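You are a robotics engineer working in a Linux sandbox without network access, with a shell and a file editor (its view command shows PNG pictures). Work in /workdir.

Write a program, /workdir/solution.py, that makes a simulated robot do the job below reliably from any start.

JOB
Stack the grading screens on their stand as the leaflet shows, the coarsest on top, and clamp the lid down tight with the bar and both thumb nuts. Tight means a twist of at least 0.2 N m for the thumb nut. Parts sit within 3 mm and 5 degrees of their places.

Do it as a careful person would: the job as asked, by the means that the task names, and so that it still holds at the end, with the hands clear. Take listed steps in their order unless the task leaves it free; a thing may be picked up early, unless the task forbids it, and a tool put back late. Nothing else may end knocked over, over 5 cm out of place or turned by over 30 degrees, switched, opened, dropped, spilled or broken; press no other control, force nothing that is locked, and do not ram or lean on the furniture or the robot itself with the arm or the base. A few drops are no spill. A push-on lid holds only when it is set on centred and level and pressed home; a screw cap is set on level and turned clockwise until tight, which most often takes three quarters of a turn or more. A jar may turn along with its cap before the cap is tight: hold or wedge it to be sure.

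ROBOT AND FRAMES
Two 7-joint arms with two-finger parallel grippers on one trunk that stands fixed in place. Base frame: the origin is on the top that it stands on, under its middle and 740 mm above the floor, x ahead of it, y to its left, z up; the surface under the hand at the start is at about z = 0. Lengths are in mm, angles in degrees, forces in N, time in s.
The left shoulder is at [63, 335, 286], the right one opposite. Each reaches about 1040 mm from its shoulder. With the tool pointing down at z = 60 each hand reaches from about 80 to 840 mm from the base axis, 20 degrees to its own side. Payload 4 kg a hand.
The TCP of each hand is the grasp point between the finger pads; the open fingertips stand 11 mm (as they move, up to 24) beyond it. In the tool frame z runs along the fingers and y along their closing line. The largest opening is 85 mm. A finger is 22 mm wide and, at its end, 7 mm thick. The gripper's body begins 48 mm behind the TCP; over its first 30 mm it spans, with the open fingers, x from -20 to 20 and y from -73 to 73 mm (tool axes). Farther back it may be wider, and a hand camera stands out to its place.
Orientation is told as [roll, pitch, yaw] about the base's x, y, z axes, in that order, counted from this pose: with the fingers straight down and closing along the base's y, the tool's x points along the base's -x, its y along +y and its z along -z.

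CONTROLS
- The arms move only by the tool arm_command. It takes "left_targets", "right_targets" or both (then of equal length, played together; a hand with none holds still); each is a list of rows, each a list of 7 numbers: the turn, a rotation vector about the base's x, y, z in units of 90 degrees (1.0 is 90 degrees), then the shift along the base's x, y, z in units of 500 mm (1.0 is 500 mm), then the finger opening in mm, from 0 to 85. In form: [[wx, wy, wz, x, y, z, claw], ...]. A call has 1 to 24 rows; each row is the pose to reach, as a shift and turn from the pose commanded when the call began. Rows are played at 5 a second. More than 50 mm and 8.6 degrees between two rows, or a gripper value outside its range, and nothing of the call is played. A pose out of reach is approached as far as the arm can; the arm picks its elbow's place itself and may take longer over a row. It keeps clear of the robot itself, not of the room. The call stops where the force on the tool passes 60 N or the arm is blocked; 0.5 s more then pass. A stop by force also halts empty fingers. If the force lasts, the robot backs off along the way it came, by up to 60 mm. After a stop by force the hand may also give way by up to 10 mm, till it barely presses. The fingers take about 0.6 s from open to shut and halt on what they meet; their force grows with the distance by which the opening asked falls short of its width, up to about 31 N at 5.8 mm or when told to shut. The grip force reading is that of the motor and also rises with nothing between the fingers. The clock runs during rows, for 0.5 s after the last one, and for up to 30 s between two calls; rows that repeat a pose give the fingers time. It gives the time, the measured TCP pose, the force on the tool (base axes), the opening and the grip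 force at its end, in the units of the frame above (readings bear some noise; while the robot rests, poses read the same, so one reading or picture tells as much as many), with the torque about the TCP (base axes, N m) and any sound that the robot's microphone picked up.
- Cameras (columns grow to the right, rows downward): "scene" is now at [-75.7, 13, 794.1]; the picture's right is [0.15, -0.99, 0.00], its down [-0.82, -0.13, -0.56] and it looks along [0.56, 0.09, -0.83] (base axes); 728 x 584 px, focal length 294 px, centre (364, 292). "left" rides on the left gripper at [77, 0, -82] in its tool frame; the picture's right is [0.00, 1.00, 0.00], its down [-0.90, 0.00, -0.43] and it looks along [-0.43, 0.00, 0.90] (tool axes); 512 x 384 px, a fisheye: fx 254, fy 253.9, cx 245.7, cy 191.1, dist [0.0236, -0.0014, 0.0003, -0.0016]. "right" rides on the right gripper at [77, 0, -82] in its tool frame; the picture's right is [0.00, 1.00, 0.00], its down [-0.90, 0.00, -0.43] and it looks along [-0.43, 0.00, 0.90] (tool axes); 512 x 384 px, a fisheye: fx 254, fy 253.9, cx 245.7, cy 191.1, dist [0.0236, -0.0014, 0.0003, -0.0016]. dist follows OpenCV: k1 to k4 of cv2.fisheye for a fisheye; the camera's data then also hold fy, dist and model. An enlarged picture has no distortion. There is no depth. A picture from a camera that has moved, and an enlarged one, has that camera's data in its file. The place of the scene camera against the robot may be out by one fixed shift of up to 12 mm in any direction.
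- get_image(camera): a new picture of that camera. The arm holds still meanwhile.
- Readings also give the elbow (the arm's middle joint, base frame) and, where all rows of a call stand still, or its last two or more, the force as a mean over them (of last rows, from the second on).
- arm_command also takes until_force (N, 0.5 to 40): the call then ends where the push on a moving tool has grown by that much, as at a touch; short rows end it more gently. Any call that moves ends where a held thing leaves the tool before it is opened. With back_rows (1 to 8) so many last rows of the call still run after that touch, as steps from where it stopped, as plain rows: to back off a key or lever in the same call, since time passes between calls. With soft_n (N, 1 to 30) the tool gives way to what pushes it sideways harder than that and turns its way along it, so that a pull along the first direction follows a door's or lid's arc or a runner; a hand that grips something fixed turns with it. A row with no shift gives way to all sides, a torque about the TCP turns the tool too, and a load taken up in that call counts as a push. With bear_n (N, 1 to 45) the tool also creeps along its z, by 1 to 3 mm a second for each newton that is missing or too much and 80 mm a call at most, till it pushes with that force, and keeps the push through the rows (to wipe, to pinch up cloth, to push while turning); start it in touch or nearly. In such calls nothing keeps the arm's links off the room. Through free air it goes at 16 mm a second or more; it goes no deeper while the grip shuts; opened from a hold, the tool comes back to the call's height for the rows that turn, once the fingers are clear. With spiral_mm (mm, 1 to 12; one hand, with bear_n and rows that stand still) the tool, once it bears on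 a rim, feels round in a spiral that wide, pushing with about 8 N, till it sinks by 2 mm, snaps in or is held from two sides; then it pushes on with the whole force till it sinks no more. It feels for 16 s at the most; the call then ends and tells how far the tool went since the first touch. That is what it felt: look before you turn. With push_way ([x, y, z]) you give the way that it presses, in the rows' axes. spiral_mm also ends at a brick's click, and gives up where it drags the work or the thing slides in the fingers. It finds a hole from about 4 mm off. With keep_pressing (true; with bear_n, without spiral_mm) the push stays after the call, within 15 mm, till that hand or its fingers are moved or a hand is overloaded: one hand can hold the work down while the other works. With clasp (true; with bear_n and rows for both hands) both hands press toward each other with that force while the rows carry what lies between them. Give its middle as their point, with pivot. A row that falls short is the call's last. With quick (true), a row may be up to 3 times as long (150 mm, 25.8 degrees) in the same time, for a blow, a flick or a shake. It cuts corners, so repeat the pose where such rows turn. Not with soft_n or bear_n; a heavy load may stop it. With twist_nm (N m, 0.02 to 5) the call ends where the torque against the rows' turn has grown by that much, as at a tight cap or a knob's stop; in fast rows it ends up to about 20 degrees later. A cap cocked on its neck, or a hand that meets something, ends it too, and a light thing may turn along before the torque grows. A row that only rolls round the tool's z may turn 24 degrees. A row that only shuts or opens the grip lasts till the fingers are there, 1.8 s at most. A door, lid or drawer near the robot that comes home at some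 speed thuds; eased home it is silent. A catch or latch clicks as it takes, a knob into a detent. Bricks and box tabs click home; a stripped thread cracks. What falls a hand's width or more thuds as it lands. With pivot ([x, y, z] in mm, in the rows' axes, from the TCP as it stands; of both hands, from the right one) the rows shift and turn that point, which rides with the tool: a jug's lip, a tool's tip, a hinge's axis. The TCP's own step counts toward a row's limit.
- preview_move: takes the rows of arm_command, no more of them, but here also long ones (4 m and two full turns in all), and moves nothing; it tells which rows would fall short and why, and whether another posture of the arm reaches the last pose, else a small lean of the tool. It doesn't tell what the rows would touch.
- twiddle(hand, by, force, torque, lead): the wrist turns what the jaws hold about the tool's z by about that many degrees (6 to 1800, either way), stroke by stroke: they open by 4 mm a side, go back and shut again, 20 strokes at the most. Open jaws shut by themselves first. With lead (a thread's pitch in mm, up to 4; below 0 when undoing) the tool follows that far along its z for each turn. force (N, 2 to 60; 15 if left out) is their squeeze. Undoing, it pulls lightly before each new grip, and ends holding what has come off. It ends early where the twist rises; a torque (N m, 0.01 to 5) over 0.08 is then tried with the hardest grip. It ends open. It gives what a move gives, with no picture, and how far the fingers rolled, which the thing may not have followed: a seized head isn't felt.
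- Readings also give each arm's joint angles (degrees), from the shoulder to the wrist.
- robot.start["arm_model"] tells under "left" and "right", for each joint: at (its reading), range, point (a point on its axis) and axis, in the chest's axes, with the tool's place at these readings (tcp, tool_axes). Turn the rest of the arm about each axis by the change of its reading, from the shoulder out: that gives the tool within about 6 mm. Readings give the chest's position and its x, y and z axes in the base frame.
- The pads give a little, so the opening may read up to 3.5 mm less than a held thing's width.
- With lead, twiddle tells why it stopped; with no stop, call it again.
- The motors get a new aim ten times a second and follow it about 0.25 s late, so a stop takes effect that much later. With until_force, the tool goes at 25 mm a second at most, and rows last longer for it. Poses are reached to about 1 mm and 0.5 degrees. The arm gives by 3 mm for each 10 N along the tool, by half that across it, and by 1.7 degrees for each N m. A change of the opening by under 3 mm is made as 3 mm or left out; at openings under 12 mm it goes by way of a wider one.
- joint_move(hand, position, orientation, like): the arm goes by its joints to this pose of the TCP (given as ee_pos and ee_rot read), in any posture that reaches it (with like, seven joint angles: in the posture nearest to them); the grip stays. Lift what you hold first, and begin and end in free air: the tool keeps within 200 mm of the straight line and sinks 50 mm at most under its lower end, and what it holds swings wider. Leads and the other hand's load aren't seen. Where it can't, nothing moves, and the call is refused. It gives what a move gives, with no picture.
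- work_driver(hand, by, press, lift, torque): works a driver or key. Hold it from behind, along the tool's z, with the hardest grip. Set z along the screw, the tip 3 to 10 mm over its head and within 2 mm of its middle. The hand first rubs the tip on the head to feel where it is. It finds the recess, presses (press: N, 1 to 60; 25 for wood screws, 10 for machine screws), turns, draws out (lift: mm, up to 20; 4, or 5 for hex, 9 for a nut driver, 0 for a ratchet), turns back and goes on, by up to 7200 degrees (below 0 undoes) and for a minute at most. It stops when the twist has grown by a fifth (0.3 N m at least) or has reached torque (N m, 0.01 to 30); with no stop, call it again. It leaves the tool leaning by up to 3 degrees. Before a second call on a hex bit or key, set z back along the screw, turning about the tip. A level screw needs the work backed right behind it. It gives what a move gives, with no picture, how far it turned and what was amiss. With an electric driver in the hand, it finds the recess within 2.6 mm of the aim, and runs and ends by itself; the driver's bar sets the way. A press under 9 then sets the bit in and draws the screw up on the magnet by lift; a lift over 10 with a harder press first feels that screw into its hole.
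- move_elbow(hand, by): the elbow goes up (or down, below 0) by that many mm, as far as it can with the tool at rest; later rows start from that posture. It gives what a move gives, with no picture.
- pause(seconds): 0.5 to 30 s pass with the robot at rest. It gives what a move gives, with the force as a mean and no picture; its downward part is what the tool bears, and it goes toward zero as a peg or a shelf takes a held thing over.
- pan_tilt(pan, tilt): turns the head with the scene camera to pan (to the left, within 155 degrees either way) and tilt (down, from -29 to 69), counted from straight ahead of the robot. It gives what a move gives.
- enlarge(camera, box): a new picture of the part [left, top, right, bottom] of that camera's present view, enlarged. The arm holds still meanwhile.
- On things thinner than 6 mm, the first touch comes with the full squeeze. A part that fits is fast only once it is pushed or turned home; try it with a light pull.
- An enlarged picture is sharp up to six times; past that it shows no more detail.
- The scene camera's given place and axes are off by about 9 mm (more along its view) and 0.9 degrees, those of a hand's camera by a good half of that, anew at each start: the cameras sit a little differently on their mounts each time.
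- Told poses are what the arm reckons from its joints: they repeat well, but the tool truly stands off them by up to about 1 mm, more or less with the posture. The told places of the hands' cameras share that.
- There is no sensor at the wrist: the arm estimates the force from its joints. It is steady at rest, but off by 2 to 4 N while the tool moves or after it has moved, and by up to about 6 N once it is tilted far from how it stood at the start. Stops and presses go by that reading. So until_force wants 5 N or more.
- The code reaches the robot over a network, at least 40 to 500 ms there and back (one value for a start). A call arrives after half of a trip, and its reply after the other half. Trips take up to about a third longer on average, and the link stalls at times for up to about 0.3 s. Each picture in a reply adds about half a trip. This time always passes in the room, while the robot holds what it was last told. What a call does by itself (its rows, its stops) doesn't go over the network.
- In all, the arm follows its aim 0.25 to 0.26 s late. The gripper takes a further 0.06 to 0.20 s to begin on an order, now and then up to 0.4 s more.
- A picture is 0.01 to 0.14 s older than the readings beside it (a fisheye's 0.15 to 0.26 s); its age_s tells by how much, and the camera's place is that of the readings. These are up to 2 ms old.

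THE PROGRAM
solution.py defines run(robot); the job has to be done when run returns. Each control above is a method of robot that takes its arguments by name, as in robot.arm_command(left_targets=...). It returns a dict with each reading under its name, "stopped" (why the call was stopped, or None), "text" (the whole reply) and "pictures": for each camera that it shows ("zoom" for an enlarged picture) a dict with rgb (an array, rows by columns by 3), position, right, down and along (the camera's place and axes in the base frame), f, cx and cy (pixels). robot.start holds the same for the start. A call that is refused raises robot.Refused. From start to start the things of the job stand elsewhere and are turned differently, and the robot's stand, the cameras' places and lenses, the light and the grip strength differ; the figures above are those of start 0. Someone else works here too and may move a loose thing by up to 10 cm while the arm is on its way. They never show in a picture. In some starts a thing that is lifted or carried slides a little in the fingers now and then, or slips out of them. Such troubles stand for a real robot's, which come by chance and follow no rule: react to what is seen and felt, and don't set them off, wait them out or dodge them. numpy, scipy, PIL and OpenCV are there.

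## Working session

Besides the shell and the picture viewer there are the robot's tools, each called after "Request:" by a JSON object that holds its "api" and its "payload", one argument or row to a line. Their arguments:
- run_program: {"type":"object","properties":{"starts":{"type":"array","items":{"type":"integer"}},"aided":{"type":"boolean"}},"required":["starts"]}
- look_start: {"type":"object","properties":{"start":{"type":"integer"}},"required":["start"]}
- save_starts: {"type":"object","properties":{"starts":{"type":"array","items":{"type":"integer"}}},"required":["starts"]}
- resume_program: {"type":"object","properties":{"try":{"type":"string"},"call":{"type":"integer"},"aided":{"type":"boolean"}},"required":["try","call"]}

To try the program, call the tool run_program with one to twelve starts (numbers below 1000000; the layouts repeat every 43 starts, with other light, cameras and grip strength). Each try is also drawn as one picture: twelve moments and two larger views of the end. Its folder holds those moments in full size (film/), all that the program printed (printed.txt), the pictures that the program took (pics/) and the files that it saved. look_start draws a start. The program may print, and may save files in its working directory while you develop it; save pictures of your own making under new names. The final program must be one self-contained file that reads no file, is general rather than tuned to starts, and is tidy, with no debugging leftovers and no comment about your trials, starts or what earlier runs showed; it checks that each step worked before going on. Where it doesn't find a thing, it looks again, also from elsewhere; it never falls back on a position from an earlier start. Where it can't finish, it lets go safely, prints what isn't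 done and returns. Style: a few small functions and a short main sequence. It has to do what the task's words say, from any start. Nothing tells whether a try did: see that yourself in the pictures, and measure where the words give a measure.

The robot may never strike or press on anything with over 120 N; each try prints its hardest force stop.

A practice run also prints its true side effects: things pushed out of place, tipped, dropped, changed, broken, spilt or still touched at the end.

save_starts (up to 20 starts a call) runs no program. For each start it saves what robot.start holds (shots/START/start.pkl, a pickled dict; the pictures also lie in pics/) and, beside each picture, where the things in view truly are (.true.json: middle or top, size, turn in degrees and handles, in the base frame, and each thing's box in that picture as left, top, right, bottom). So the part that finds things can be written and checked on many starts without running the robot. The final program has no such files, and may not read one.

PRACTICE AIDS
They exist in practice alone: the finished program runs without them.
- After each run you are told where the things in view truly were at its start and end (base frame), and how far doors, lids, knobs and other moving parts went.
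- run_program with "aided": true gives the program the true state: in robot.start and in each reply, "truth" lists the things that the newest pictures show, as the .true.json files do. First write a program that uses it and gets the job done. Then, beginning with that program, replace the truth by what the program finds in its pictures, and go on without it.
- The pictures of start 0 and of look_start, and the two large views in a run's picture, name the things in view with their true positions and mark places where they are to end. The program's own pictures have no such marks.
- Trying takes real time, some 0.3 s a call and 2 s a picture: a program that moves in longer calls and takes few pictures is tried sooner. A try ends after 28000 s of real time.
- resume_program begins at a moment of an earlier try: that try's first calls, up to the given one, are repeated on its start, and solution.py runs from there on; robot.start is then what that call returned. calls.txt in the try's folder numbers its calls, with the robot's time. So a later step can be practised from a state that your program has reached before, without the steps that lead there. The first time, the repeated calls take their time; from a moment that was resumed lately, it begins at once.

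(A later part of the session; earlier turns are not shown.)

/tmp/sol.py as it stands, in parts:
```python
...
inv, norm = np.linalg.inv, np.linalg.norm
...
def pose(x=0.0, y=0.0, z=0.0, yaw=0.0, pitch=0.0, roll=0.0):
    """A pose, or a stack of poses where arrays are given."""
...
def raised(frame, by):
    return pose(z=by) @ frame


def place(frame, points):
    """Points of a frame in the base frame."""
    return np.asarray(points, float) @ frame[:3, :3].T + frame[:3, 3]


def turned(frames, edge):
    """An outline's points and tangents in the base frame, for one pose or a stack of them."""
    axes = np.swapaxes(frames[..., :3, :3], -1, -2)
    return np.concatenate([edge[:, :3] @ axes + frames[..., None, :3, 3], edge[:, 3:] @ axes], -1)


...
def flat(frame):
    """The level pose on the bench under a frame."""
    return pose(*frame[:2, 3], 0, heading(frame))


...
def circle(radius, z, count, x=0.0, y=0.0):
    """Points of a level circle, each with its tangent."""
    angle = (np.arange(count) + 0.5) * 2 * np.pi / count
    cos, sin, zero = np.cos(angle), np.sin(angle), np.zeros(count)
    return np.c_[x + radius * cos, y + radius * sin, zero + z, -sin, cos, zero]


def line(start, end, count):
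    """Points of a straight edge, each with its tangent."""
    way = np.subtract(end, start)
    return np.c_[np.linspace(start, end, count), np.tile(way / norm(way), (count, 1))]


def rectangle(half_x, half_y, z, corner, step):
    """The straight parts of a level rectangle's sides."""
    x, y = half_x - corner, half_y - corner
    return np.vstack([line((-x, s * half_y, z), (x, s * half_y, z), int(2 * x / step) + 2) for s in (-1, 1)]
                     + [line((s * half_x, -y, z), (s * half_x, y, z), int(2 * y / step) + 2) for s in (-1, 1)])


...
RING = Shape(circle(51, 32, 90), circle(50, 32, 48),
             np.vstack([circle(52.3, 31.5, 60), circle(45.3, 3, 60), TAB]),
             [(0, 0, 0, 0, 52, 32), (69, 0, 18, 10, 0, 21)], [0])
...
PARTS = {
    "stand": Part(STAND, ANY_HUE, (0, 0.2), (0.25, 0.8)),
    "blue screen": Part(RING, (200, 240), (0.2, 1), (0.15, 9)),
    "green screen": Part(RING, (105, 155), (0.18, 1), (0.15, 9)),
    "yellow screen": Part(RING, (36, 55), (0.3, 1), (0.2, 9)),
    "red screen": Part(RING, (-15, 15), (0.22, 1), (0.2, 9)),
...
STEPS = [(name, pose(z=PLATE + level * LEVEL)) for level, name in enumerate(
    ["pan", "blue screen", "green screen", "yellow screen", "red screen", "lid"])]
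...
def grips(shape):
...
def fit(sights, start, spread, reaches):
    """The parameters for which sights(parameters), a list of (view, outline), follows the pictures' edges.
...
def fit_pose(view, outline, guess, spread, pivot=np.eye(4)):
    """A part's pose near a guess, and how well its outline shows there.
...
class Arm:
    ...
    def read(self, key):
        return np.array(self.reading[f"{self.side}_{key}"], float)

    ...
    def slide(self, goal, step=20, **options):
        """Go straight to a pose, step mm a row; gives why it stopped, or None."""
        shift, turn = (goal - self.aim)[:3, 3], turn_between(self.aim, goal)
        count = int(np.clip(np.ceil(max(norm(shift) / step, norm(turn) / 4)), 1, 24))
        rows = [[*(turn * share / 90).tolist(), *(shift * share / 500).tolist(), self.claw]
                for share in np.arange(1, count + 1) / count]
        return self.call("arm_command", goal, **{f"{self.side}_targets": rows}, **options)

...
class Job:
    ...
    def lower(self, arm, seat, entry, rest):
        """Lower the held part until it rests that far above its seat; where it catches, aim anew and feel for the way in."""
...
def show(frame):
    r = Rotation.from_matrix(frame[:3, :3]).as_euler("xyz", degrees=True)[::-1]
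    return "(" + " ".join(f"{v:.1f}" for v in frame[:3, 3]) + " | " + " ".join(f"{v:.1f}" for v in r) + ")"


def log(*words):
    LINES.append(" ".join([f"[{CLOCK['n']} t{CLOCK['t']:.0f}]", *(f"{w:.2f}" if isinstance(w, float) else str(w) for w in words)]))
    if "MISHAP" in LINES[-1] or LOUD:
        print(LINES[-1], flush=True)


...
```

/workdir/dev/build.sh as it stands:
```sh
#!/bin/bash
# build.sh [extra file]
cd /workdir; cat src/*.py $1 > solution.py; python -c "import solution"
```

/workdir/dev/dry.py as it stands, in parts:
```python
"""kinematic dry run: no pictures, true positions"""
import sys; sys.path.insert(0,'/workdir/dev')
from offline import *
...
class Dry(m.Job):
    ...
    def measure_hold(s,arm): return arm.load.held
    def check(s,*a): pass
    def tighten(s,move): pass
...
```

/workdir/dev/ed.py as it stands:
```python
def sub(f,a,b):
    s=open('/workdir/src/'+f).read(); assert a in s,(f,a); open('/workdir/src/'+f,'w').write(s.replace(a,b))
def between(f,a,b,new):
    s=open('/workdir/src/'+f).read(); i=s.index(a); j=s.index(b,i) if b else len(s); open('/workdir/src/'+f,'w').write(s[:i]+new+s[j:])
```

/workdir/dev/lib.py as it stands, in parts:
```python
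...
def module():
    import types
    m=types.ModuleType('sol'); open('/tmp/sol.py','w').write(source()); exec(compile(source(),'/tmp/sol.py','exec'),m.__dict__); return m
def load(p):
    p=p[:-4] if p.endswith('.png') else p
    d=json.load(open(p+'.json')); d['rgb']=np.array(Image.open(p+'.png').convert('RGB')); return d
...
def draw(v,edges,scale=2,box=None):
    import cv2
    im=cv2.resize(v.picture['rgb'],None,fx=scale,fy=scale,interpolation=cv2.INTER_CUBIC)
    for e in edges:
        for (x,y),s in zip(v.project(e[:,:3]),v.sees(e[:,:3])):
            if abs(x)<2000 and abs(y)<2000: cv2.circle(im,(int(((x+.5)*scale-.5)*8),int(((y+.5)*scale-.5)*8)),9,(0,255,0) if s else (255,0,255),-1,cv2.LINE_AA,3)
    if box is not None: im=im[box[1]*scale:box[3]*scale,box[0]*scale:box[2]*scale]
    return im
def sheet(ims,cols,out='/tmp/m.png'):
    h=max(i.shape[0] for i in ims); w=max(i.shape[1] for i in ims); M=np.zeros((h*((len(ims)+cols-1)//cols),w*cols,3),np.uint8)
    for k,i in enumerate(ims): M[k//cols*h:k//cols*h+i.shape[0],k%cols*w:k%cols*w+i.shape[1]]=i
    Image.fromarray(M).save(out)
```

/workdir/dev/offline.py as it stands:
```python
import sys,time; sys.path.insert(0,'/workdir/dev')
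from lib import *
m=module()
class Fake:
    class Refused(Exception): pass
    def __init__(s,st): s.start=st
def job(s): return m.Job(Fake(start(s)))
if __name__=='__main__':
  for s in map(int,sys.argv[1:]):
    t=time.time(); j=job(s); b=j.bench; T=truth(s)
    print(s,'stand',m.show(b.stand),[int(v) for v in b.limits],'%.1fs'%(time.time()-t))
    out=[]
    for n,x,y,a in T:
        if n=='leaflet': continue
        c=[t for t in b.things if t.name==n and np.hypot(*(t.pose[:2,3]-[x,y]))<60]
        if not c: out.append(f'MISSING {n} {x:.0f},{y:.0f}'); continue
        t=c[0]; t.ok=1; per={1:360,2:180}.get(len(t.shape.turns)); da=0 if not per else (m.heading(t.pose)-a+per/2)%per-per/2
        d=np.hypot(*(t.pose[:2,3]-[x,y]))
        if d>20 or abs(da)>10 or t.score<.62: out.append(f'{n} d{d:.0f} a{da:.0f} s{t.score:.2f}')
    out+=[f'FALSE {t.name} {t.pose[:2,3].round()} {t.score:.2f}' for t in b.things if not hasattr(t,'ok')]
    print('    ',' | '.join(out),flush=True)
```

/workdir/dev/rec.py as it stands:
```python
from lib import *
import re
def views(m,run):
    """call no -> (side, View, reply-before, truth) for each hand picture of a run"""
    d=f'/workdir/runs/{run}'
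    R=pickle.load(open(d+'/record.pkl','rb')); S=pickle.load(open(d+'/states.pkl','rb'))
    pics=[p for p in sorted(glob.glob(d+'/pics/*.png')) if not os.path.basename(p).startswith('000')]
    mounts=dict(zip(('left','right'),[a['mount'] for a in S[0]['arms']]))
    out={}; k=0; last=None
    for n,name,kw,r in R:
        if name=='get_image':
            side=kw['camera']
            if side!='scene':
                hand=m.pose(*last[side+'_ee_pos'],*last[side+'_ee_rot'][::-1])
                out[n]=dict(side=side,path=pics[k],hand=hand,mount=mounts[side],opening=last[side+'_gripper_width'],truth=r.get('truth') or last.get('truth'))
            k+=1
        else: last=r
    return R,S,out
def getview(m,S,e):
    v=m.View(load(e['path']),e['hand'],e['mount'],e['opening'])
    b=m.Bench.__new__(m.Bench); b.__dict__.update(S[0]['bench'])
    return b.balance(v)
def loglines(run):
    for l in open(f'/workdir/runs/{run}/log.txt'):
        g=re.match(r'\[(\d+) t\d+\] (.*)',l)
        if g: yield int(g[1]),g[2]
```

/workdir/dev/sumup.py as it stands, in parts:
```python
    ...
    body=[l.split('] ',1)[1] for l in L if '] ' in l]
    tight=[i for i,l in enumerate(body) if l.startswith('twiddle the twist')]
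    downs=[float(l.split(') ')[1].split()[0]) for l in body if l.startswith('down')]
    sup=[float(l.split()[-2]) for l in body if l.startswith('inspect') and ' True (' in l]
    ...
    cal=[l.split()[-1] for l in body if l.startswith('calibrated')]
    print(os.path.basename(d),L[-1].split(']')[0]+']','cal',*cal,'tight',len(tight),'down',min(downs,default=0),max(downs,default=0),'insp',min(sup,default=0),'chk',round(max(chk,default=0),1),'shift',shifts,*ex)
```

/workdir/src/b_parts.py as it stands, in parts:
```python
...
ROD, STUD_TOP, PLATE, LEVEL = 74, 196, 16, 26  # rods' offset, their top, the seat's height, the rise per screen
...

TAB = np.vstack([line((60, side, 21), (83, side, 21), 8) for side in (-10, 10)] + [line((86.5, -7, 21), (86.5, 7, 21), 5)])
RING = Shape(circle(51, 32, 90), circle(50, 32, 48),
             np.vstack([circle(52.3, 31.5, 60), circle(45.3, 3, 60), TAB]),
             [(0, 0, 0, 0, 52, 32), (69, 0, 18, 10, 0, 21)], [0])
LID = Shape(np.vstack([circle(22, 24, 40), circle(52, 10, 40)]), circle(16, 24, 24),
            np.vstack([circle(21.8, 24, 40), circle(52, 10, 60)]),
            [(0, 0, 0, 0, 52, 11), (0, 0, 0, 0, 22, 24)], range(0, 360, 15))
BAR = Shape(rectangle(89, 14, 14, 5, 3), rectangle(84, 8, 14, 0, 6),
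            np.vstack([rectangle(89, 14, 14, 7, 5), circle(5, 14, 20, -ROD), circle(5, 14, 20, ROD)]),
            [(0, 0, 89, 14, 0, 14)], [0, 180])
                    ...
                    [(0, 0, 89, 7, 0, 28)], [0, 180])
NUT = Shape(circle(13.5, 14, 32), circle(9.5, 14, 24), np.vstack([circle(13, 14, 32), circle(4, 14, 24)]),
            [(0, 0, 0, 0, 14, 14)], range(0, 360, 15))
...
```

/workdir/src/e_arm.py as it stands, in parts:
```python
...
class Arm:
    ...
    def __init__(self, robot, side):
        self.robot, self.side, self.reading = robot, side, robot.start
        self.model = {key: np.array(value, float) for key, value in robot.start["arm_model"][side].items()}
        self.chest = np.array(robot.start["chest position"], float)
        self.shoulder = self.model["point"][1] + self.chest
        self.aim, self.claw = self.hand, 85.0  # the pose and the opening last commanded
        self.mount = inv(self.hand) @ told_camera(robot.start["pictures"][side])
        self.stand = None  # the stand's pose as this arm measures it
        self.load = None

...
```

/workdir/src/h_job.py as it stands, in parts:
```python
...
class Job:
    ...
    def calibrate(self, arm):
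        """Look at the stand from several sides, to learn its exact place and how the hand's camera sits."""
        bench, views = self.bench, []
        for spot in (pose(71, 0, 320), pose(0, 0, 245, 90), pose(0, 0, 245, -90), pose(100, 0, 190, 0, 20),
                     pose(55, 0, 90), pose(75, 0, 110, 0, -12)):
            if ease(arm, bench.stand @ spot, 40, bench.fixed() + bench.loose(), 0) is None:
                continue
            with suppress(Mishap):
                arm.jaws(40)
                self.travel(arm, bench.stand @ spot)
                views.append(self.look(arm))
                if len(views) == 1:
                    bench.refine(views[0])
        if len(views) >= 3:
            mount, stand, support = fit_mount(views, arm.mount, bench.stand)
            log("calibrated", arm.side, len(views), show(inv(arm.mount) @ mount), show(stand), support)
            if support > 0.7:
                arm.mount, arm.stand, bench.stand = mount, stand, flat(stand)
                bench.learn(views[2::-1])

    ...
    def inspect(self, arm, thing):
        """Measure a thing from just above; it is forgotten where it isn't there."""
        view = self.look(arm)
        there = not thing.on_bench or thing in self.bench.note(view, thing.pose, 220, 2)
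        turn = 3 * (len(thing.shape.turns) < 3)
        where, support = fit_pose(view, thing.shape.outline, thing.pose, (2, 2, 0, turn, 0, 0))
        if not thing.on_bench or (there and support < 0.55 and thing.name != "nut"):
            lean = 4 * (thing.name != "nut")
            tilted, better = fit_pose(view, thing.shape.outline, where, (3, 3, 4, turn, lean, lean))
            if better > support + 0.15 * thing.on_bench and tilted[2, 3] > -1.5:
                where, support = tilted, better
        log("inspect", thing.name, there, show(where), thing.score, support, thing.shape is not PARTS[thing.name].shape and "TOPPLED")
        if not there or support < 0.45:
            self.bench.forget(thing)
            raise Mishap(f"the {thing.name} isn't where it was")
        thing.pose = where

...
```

View /tmp/m.png

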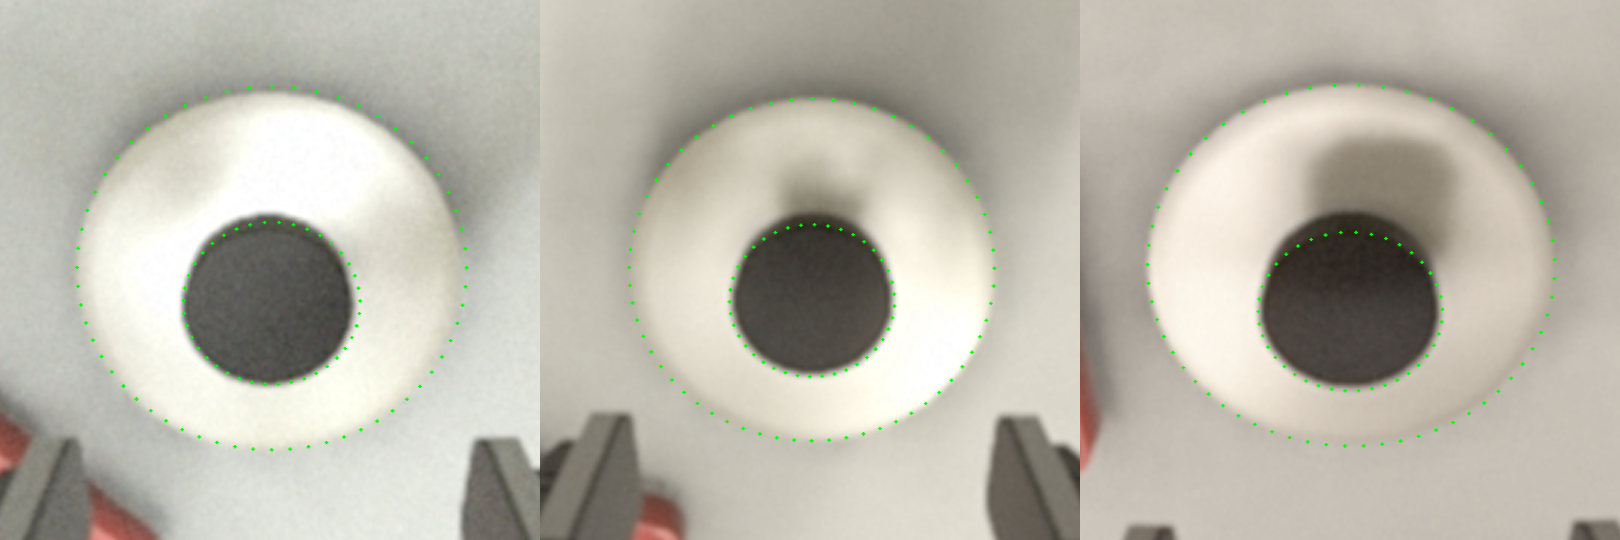

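```bash
cd /workdir; cat > /tmp/a.py <<'E'
import sys; sys.path.insert(0,'/workdir/dev')
from rec import *
m=module(); D={'lid':[],'ring':[],'nut':[],'bar':[]}
for d in sorted(glob.glob('/workdir/runs/023_*')):
    run=os.path.basename(d); R,S,V=views(m,run); step=0
    for n,l in loglines(run):
        if l.startswith('STEP'): step=int(l.split()[1])
        if l.startswith(('inspect','check')) and ' True (' in l:
            name=l.split(' True')[0].split(' ',1)[1]; kind=name if name in D else 'ring'
            e=V[n]; p=list(map(float,l.split('(')[1].split(')')[0].replace('|','').split()))
            if l.startswith('check'):
                if kind=='nut' and p[2]>1.3: continue
                seat=S[0]['arms'][e['side']=='right']['stand']@m.STEPS[step][1]; w=seat@m.pose(p[0],p[1])
                if kind in('lid','nut','bar'):
                    w=seat
            else: w=m.pose(p[0],p[1],0,p[3])
            if kind=='ring' and len(D[kind])>70: continue
            D[kind].append((getview(m,S,e),w,l.split()[0]))
C=m.circle
M={'lid':(lambda d:np.vstack([C(21.8+d[0],24+d[1],40),C(52+d[2],10+d[3],60)]),[1,.3,1,2]),
   'ring':(lambda d:np.vstack([C(52.3+d[0],31.5+d[1],60),C(45.3+d[2],3+d[3],60),m.TAB+[0,0,d[4],0,0,0]]),[1,1,1,2,1]),
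   'nut':(lambda d:np.vstack([C(13+d[0],14,32),C(4+d[1],14,24)]),[1,1]),
   'bar':(lambda d:np.vstack([m.rectangle(89+d[0],14+d[1],14,7,50)[:0],m.rectangle(89,14,14,7,5)*[1+d[0]/89,1+d[1]/14,1,1,1,1],C(5+d[2],14,20,-74),C(5+d[2],14,20,74)]),[1,1,1])}
for kind,(model,sp) in M.items():
    dims=np.zeros(len(sp)); W=[w for _,w,_ in D[kind]]
    for it in range(3):
        res=[m.fit_pose(v,model(dims),w,(1.5,1.5,0,2*(kind in('ring','bar')),0,0)) for (v,_,_),w in zip(D[kind],W)]
        W=[r[0] for r in res]; sup=np.array([r[1] for r in res]); print(kind,len(W),dims.round(2),'support',sup.mean().round(3),np.sort(sup)[:3].round(2))
        dims,_=m.fit(lambda x:[(v,m.turned(w,model(x))) for (v,_,_),w in zip(D[kind],W)],dims,np.array(sp,float),(2,1.5))
E
python /tmp/a.py
```

```text
lid 25 [0. 0. 0. 0.] support 0.827 [0.45 0.57 0.57]
lid 25 [-0.25 -0.66 -0.16 -0.03] support 0.87 [0.51 0.52 0.76]
lid 25 [-0.27 -0.67 -0.19 -0.03] support 0.87 [0.54 0.54 0.74]
ring 71 [0. 0. 0. 0. 0.] support 0.919 [0.62 0.78 0.78]
ring 71 [-0.03  0.02 -0.02  0.26  1.16] support 0.936 [0.62 0.79 0.81]
ring 71 [-0.07  0.11 -0.05  0.39  1.21] support 0.936 [0.63 0.79 0.8 ]
nut 68 [0. 0.] support 0.86 [0.52 0.55 0.55]
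nut 68 [ 0.2  -0.13] support 0.897 [0.63 0.74 0.75]
nut 68 [ 0.25 -0.15] support 0.895 [0.61 0.66 0.71]
bar 32 [0. 0. 0.] support 0.905 [0.77 0.78 0.81]
bar 32 [-0.07 -0.09 -0.24] support 0.921 [0.8  0.8  0.81]
bar 32 [-0.14 -0.1  -0.29] support 0.923 [0.78 0.81 0.83]
```

```bash
cd /workdir; cat > /tmp/e.py <<'E'
import sys; sys.path.insert(0,'/workdir/dev')
from ed import *
sub('b_parts.py','circle(21.8, 24, 40), circle(52, 10, 60)','circle(21.6, 23.3, 40), circle(51.8, 10, 60)')
sub('b_parts.py','circle(13, 14, 32), circle(4, 14, 24)','circle(13.2, 14, 32), circle(3.9, 14, 24)')
sub('b_parts.py','circle(5, 14, 20, -ROD), circle(5, 14, 20, ROD)','circle(4.8, 14, 20, -ROD), circle(4.8, 14, 20, ROD)')
sub('b_parts.py','line((60, side, 21), (83, side, 21), 8) for side in (-10, 10)] + [line((86.5, -7, 21), (86.5, 7, 21), 5)]','line((60, y, 22), (83, y, 22), 8) for y in (-10, 10)] + [line((86.5, -7, 22), (86.5, 7, 22), 5)]')
sub('b_parts.py','circle(45.3, 3, 60)','circle(45.3, 3.4, 60)')
E
python /tmp/e.py; cat > /tmp/a.py <<'E'
import sys; sys.path.insert(0,'/workdir/dev')
from rec import *
m=module()
R,S,V=views(m,'023_start55')
print([l for n,l in loglines('023_start55') if l.startswith('calib')])
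for n in (171,175):
    e=V[n]; v=getview(m,S,e); print([ (t['centre'],t['tilt']) for t in e['truth'] if t['name']=='screen lid'], m.show(e['hand']))
    for sp in ((2,2,0,0,0,0),(3,3,4,0,0,0),(3,3,4,0,4,4)):
        w,s=m.fit_pose(v,m.LID.outline,m.pose(302,135),sp); print(m.show(w),round(s,2))
for n,name,kw,r in R[165:184]:
    if 'right_ee_pos' in r: print(n,name,r['right_ee_pos'],r['right_joint angles'],[ (t['centre'],t['tilt']) for t in r.get('truth',[]) if t['name']=='screen lid'])
E
python /tmp/a.py
```

```text
['calibrated left 5 (8.8 2.0 -1.0 | 0.5 -0.6 0.5) (344.6 -209.9 -1.3 | -179.9 -0.1 -0.1) 0.96', 'calibrated right 5 (-1.1 -0.0 0.0 | -0.1 0.0 -0.2) (345.9 -210.3 -1.7 | -179.9 -0.0 -0.0) 0.97']
[([301.0, 137.0, 12.0], 0)] (301.3 134.9 113.7 | 134.9 0.1 0.0)
(302.3 135.5 -0.0 | -0.0 -0.0 -0.0) 0.51
(302.1 136.5 -2.9 | 0.0 -0.0 -0.0) 0.76
(302.3 136.3 -2.5 | 0.0 -1.1 -0.8) 0.79
[([301.0, 137.0, 12.0], 0)] (297.9 140.0 113.8 | 134.9 0.1 0.0)
(302.6 135.1 -0.0 | -0.0 -0.0 -0.0) 0.51
(301.9 136.2 -2.8 | -0.0 -0.0 -0.0) 0.82
(301.9 136.2 -2.7 | -0.0 -0.3 -0.1) 0.82
166 joint_move [313.9, -475.3, 385.6] [-28.3, -2.9, 1.7, 94.9, 0.0, 88.2, -20.3] [([301.0, 137.0, 12.0], 0)]
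167 joint_move [313.8, -475.3, 385.6] [-28.3, -2.9, 1.7, 94.9, 0.0, 88.2, -20.3] [([301.0, 137.0, 12.0], 0)]
168 joint_move [472.8, -208.2, 272.4] [16.3, 18.6, -0.2, 90.4, 0.5, 71.2, -64.5] [([301.0, 137.0, 12.0], 0)]
169 joint_move [300.9, 135.2, 113.7] [62.5, 39.9, -0.2, 86.2, 0.3, 53.9, -107.8] [([301.0, 137.0, 12.0], 0)]
170 pause [301.3, 134.9, 113.7] [62.3, 39.9, -0.2, 86.2, 0.2, 53.9, -107.7] [([301.0, 137.0, 12.0], 0)]
173 joint_move [297.8, 140.2, 114.0] [63.0, 40.3, -0.2, 85.4, 0.2, 54.4, -108.3] [([301.0, 137.0, 12.0], 0)]
174 pause [297.9, 140.0, 113.8] [62.9, 40.3, -0.2, 85.4, 0.2, 54.3, -108.3] [([301.0, 137.0, 12.0], 0)]
176 arm_command [303.5, 135.4, 113.7] [62.1, 40.1, -0.2, 85.9, 0.2, 54.1, -107.5] [([301.0, 137.0, 12.0], 0)]
177 arm_command [303.8, 134.4, 33.5] [62.3, 47.3, 0.2, 89.3, -0.2, 43.5, -107.1] [([301.0, 137.0, 12.0], 0)]
178 arm_command [303.8, 134.4, 33.9] [62.4, 47.2, 0.2, 89.4, -0.2, 43.4, -107.1] [([301.0, 137.0, 12.0], 0)]
179 arm_command [303.7, 134.8, 114.3] [62.6, 40.0, 0.6, 86.0, -0.4, 54.0, -107.0] [([301.0, 137.0, 92.0], 0)]
180 joint_move [303.7, 135.4, 300.1] [63.0, 30.4, 1.3, 66.7, -0.6, 82.9, -106.9] [([301.0, 138.0, 278.0], 0)]
181 joint_move [346.2, -210.2, 259.8] [22.4, 3.7, -0.1, 112.0, 0.0, 64.4, 7.7] [([343.0, -211.0, 238.0], 0)]
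182 pause [346.2, -210.0, 259.8] [22.4, 3.7, -0.1, 112.0, 0.0, 64.4, 7.7] [([343.0, -211.0, 238.0], 0)]
184 arm_command [348.0, -208.9, 262.0] [22.4, 3.9, -0.1, 111.3, 0.0, 64.9, 7.6] [([345.0, -210.0, 240.0], 0)]
```

```bash
cd /workdir; cat > /tmp/a.py <<'E'
import sys; sys.path.insert(0,'/workdir/dev')
from rec import *
m=module()
for d in sorted(glob.glob('/workdir/runs/023_*')+glob.glob('/workdir/runs/018_*')):
    run=os.path.basename(d); R,S,V=views(m,run); Z={'left':[],'right':[]}
    for n,l in loglines(run):
        if l.startswith('inspect') and ' True (' in l and ('screen' in l or 'pan' in l or 'lid' in l):
            name=l.split(' True')[0][8:]; e=V[n]; p=list(map(float,l.split('(')[1].split(')')[0].replace('|','').split()))
            w,s=m.fit_pose(getview(m,S,e),m.PARTS[name].shape.outline,m.pose(p[0],p[1],0,p[3]),(2,2,3,2*(name!='lid'),0,0)); Z[e['side']].append(round(w[2,3],1))
    print(run,*[f"{sd[0]} {a['stand'][2,3] if a['stand'] is not None else np.nan:.1f} {np.array(Z[sd])}" for sd,a in zip(Z,S[0]['arms'])])
E
python /tmp/a.py
```

```text
018_start10 l -1.1 [-0.9 -4.5 -0.9 -1.  -1.6] r -0.7 [-0.8 -0.8]
018_start11 l 0.9 [0.9 1.2] r 0.3 [-0.1  0.2  0.1  0.3]
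018_start12 l -1.2 [-1.4 -1.3 -1.2 -1.1] r -0.8 [-0.8 -0.9 -1.4]
018_start13 l 0.4 [0.4 0.  0.1] r -2.1 [-2.2 -2.4 -2.1 -2.  -2.3]
018_start14 l 1.0 [0.6 1.  1.3 0.5] r -0.0 [ 0.2 -0.4 -0.1 -0.6]
018_start3 l nan [] r -0.2 [ 0.2 -0.1  0.3 -0.1 -0.  -0.2 -0.3  0.3 -0.3 -0.4]
018_start4 l 0.0 [-0.   0.   0.   0.2  0.7  0.5  0.1 -0.3] r 0.4 [ 0.6  1.2  1.6 -0.2]
018_start5 l 0.4 [0.6 0.5 0.1 0.6 0.4] r 0.6 [0.5 0.4]
018_start6 l 0.2 [-0.1 -0.1  0.1] r 0.1 [ 0.4 -0.2 -0.2]
018_start7 l nan [] r -0.6 [-0.1 -0.5 -0.9 -0.9 -0.4 -0.8 -0.7]
018_start8 l 0.2 [0.5 0.2 0.1] r -0.3 [-0.3 -0.1 -0.3 -0.3 -0.6]
018_start9 l -0.6 [-0.7 -1.3] r 0.1 [ 0.3  0.2  0.3  0.1 -0.2 -0.5]
023_start0 l -0.3 [-0.6 -0.1 -0.5] r 0.7 [0.4 0.7 0.9]
023_start1 l -1.1 [-0.6 -1.  -1.4] r -0.0 [-0.  -0.5 -0.3]
023_start15 l nan [] r 0.1 [ 0.2 -0.1 -0.3  0.6 -0.  -0. ]
023_start16 l -0.5 [-0.5 -0.5 -1.1 -0.5] r -0.0 [-0.1 -0.4 -0.6]
023_start17 l -0.4 [-0.8 -0.5 -0.6 -0.5 -0.8] r 0.0 [ 0.1 -0.3 -0.6  0.4]
023_start18 l nan [] r -0.0 [ 0.7  0.4 -0.  -0.3 -0.   0.2  0.2 -0.2]
023_start19 l 0.2 [0.  0.3 0.5 0.3] r -0.1 [-0.2 -0.3  0.2]
023_start2 l nan [] r -0.2 [-0.  -0.7 -0.1 -0.  -0.6 -0.3]
023_start47 l -0.2 [-0.4 -0.3  0.  -0.2 -0.4] r -0.0 [-0.4 -0.1]
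023_start49 l 0.2 [-0.   0.2  0.3 -0.1] r -0.1 [ 0.6 -0.3 -1.2]
023_start50 l nan [] r 0.4 [0.1 0.3 0.  0.1 0.2 0.2 0.5]
023_start55 l -1.3 [-1.3 -1.3 -1.5] r -1.7 [-1.5 -1.5 -2.8 -2.7]
```

```bash
cd /workdir; cat > /tmp/e.py <<'E'
import sys; sys.path.insert(0,'/workdir/dev')
from ed import *
sub('e_arm.py','''        self.stand = None  # the stand's pose as this arm measures it
''','''        self.stand, self.level = None, 0.0  # the stand's pose and the bench's height as this arm measures them
''')
sub('h_job.py','arm.mount, arm.stand, bench.stand = mount, stand, flat(stand)','arm.mount, arm.stand, arm.level, bench.stand = mount, stand, stand[2, 3], flat(stand)')
sub('h_job.py','''        where, support = fit_pose(view, thing.shape.outline, thing.pose, (2, 2, 0, turn, 0, 0))
''','''        guess = raised(flat(thing.pose), arm.level) if thing.on_bench else thing.pose
        where, support = fit_pose(view, thing.shape.outline, guess, (2, 2, 0, turn, 0, 0))
''')
sub('h_job.py','tilted[2, 3] > -1.5','tilted[2, 3] > arm.level - 1.5')
sub('h_job.py','support < 0.45:','support < 0.4:')
E
python /tmp/e.py; cat > dev/moves.py <<'E'
import glob,pickle,numpy as np,sys
for d in sorted(glob.glob(f'/workdir/runs/{sys.argv[1]}*')):
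    R=pickle.load(open(d+'/record.pkl','rb')); last={}; prev=None
    for n,name,kw,r in R:
        if 'left_ee_pos' in r: now=r
        for t in r.get('truth',[]) or []:
            if t['name'] in('thumb nut',) :
                k=min([k for k in last if k[0]=='thumb nut'],key=lambda k:np.linalg.norm(np.subtract(last[k][0],t['centre'])),default=None)
                if k is None or np.linalg.norm(np.subtract(last[k][0],t['centre']))>110: k=('thumb nut',n,t['centre'][0])
            else: k=(t['name'],)
            if k in last and t['centre'][2]<17 and last[k][0][2]<17 and 25<np.linalg.norm(np.subtract(t['centre'],last[k][0])):
                s=min(('left','right'),key=lambda s:np.linalg.norm(np.subtract(now[s+'_ee_pos'],last[k][0])))
                print(d.split('/')[-1],last[k][2],n,name,k[0],'by',np.subtract(t['centre'],last[k][0]),'turn',t['yaw']-last[k][1],'hand-thing',np.subtract(now[s+'_ee_pos'],last[k][0]).round())
            last[k]=(t['centre'],t['yaw'],n)
E
python dev/moves.py 018; python dev/moves.py 023; python - <<'E'
import glob,collections,numpy as np
D=collections.defaultdict(list)
for f in glob.glob('/workdir/runs/023*/log.txt')+glob.glob('/workdir/runs/018*/log.txt'):
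    for l in open(f):
        if 'STEP' in l: name=l.split()[-1]
        if '] hold' in l: D[name].append(float(l.split()[-1]))
for k,v in D.items(): print(k,len(v),np.sort(v)[:6],np.median(v))
E
```

```text
018_start4 46 47 arm_command catch pan by [-71.  44.   0.] turn 1.0 hand-thing [-54.   9.  12.]
018_start8 45 46 arm_command catch pan by [-28.  88.   0.] turn 0.0 hand-thing [-53.   0.  11.]
018_start9 92 93 pause green grading screen by [ 46. -20.   0.] turn -1.0 hand-thing [ 20. -20.  92.]
023_start1 195 196 arm_command clamp bar by [32. 73.  0.] turn -2.0 hand-thing [ 0. -1. 18.]
023_start16 13 14 joint_move red grading screen by [ -4. -61.   0.] turn 0.0 hand-thing [105. -37.  73.]
pan 48 [0.44 0.63 0.64 0.75 0.8  0.81] 0.89
screen 192 [0.71 0.77 0.8  0.84 0.85 0.86] 0.95
lid 48 [0.71 0.75 0.76 0.76 0.77 0.77] 0.85
bar 48 [0.85 0.85 0.85 0.85 0.85 0.86] 0.925
nut 96 [0.83 0.91 0.91 0.92 0.92 0.93] 0.97
```

```bash
cd /workdir; cat > /tmp/a.py <<'E'
import sys; sys.path.insert(0,'/workdir/dev')
from rec import *
m=module(); ims=[]
for d in sorted(glob.glob('/workdir/runs/023_*')+glob.glob('/workdir/runs/018_*')):
    run=os.path.basename(d); L=list(loglines(run))
    for n,l in L:
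        if l.startswith('STEP 1'): break
        if l.startswith('hold') and float(l.split()[-1])<0.66:
            R,S,V=views(m,run); e=V[n]; v=getview(m,S,e); held=m.inv(m.grips(m.RING)[0].frame)
            w,s=m.fit_pose(v,m.RING.outline,e['hand']@held,(3,.5,3,.3,2,.3),m.pose(*m.place(m.inv(held),(0,0,-14))))
            print(run,n,l,'|',m.show(m.inv(e['hand']@held)@w),s,[x for k,x in L if k>n and x.startswith('down')][0]); ims.append(draw(v,[m.turned(w,m.RING.outline)],2,(100,0,400,280)))
sheet(ims,3)
E
python /tmp/a.py
```

```text
023_start18 48 hold (-0.3 0.9 -1.4 | -0.1 -0.6 -0.1) 0.64 | (6.9 0.1 3.4 | -0.0 -2.0 0.0) 0.45905835700757575 down (0.2 0.3 -0.1 | -0.1 0.2 0.1) -0.30 [-1.4  0.   1.2]
023_start18 52 hold (0.2 0.2 -0.1 | -0.1 0.0 -0.0) 0.63 | (3.8 0.0 4.1 | -0.0 0.4 0.0) 0.38142358880294 down (0.2 0.3 -0.1 | -0.1 0.2 0.1) -0.30 [-1.4  0.   1.2]
023_start49 51 hold (-1.4 -0.4 0.3 | 0.1 2.1 -0.1) 0.44 | (-4.9 -0.4 10.3 | 0.2 3.3 -0.1) 0.5107286197623027 down (0.3 -0.1 1.9 | 0.1 -0.1 -0.1) 2.00 [-1.5  1.3  0.4]
```

View /tmp/m.png

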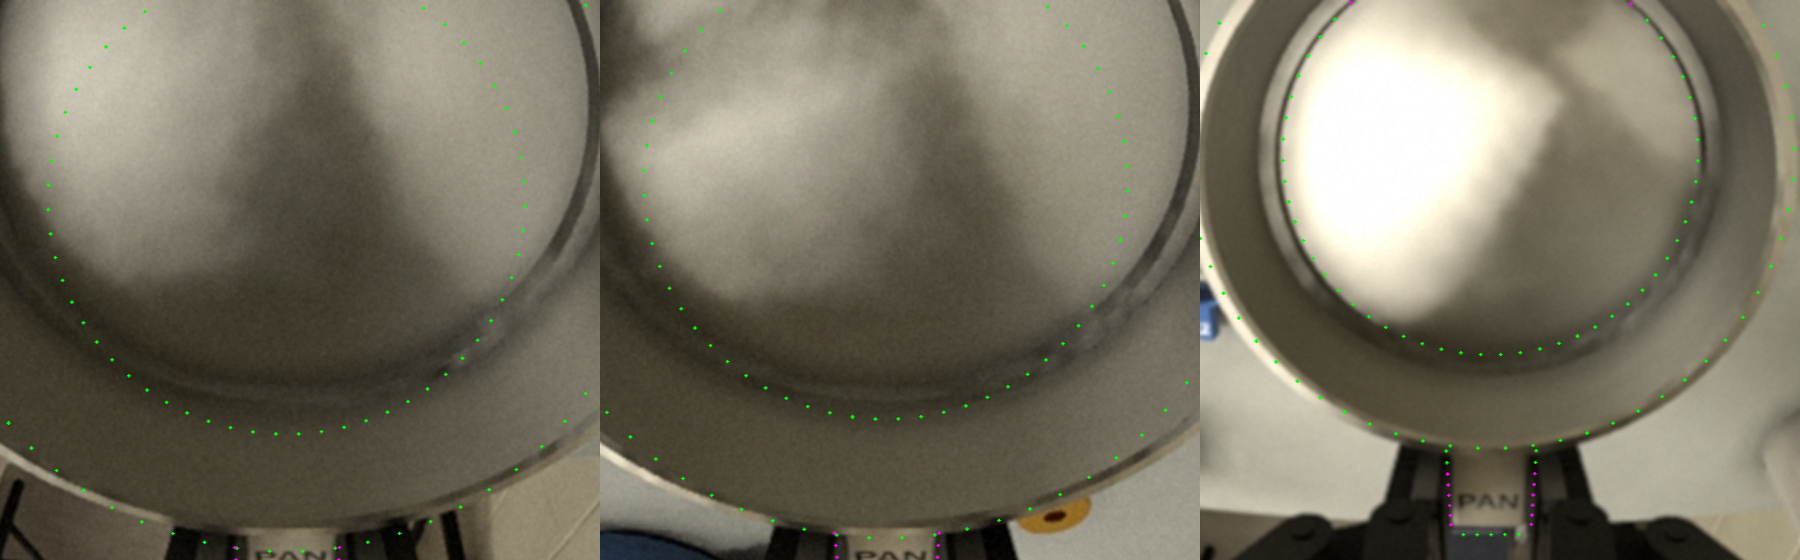

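```bash
cd /workdir; python - <<'E'
s=open('dev/sumup.py').read()
s=s.replace("""    tight=[i for i,l in enumerate(body) if l.startswith('twiddle the twist')]
""","""    k=[i for i,l in enumerate(body) if l.startswith('STEP 8')]; k=k[0] if k else len(body)
    tight='+'.join(str(sum(l.startswith('twiddle the twist') for l in b)) for b in (body[:k],body[k:]))
""").replace("len(tight)","tight")
open('dev/sumup.py','w').write(s)
s=open('dev/dry.py').read()
s=s.replace("    def check(s,*a): pass","    def lower(s,arm,seat,entry,rest): arm.slide(m.raised(seat,rest)@m.inv(arm.load.held))\n    def check(s,*a): pass")
open('dev/dry.py','w').write(s)
E
python dev/sumup.py 023 | awk '{for(i=1;i<=NF;i++) if($i=="tight") printf "%s ",$(i+1)}'; dev/build.sh
```

```text
1+2 1+1 2+2 2+2 1+1 1+2 2+2 2+2 1+1 2+1 1+2 2+2 
```

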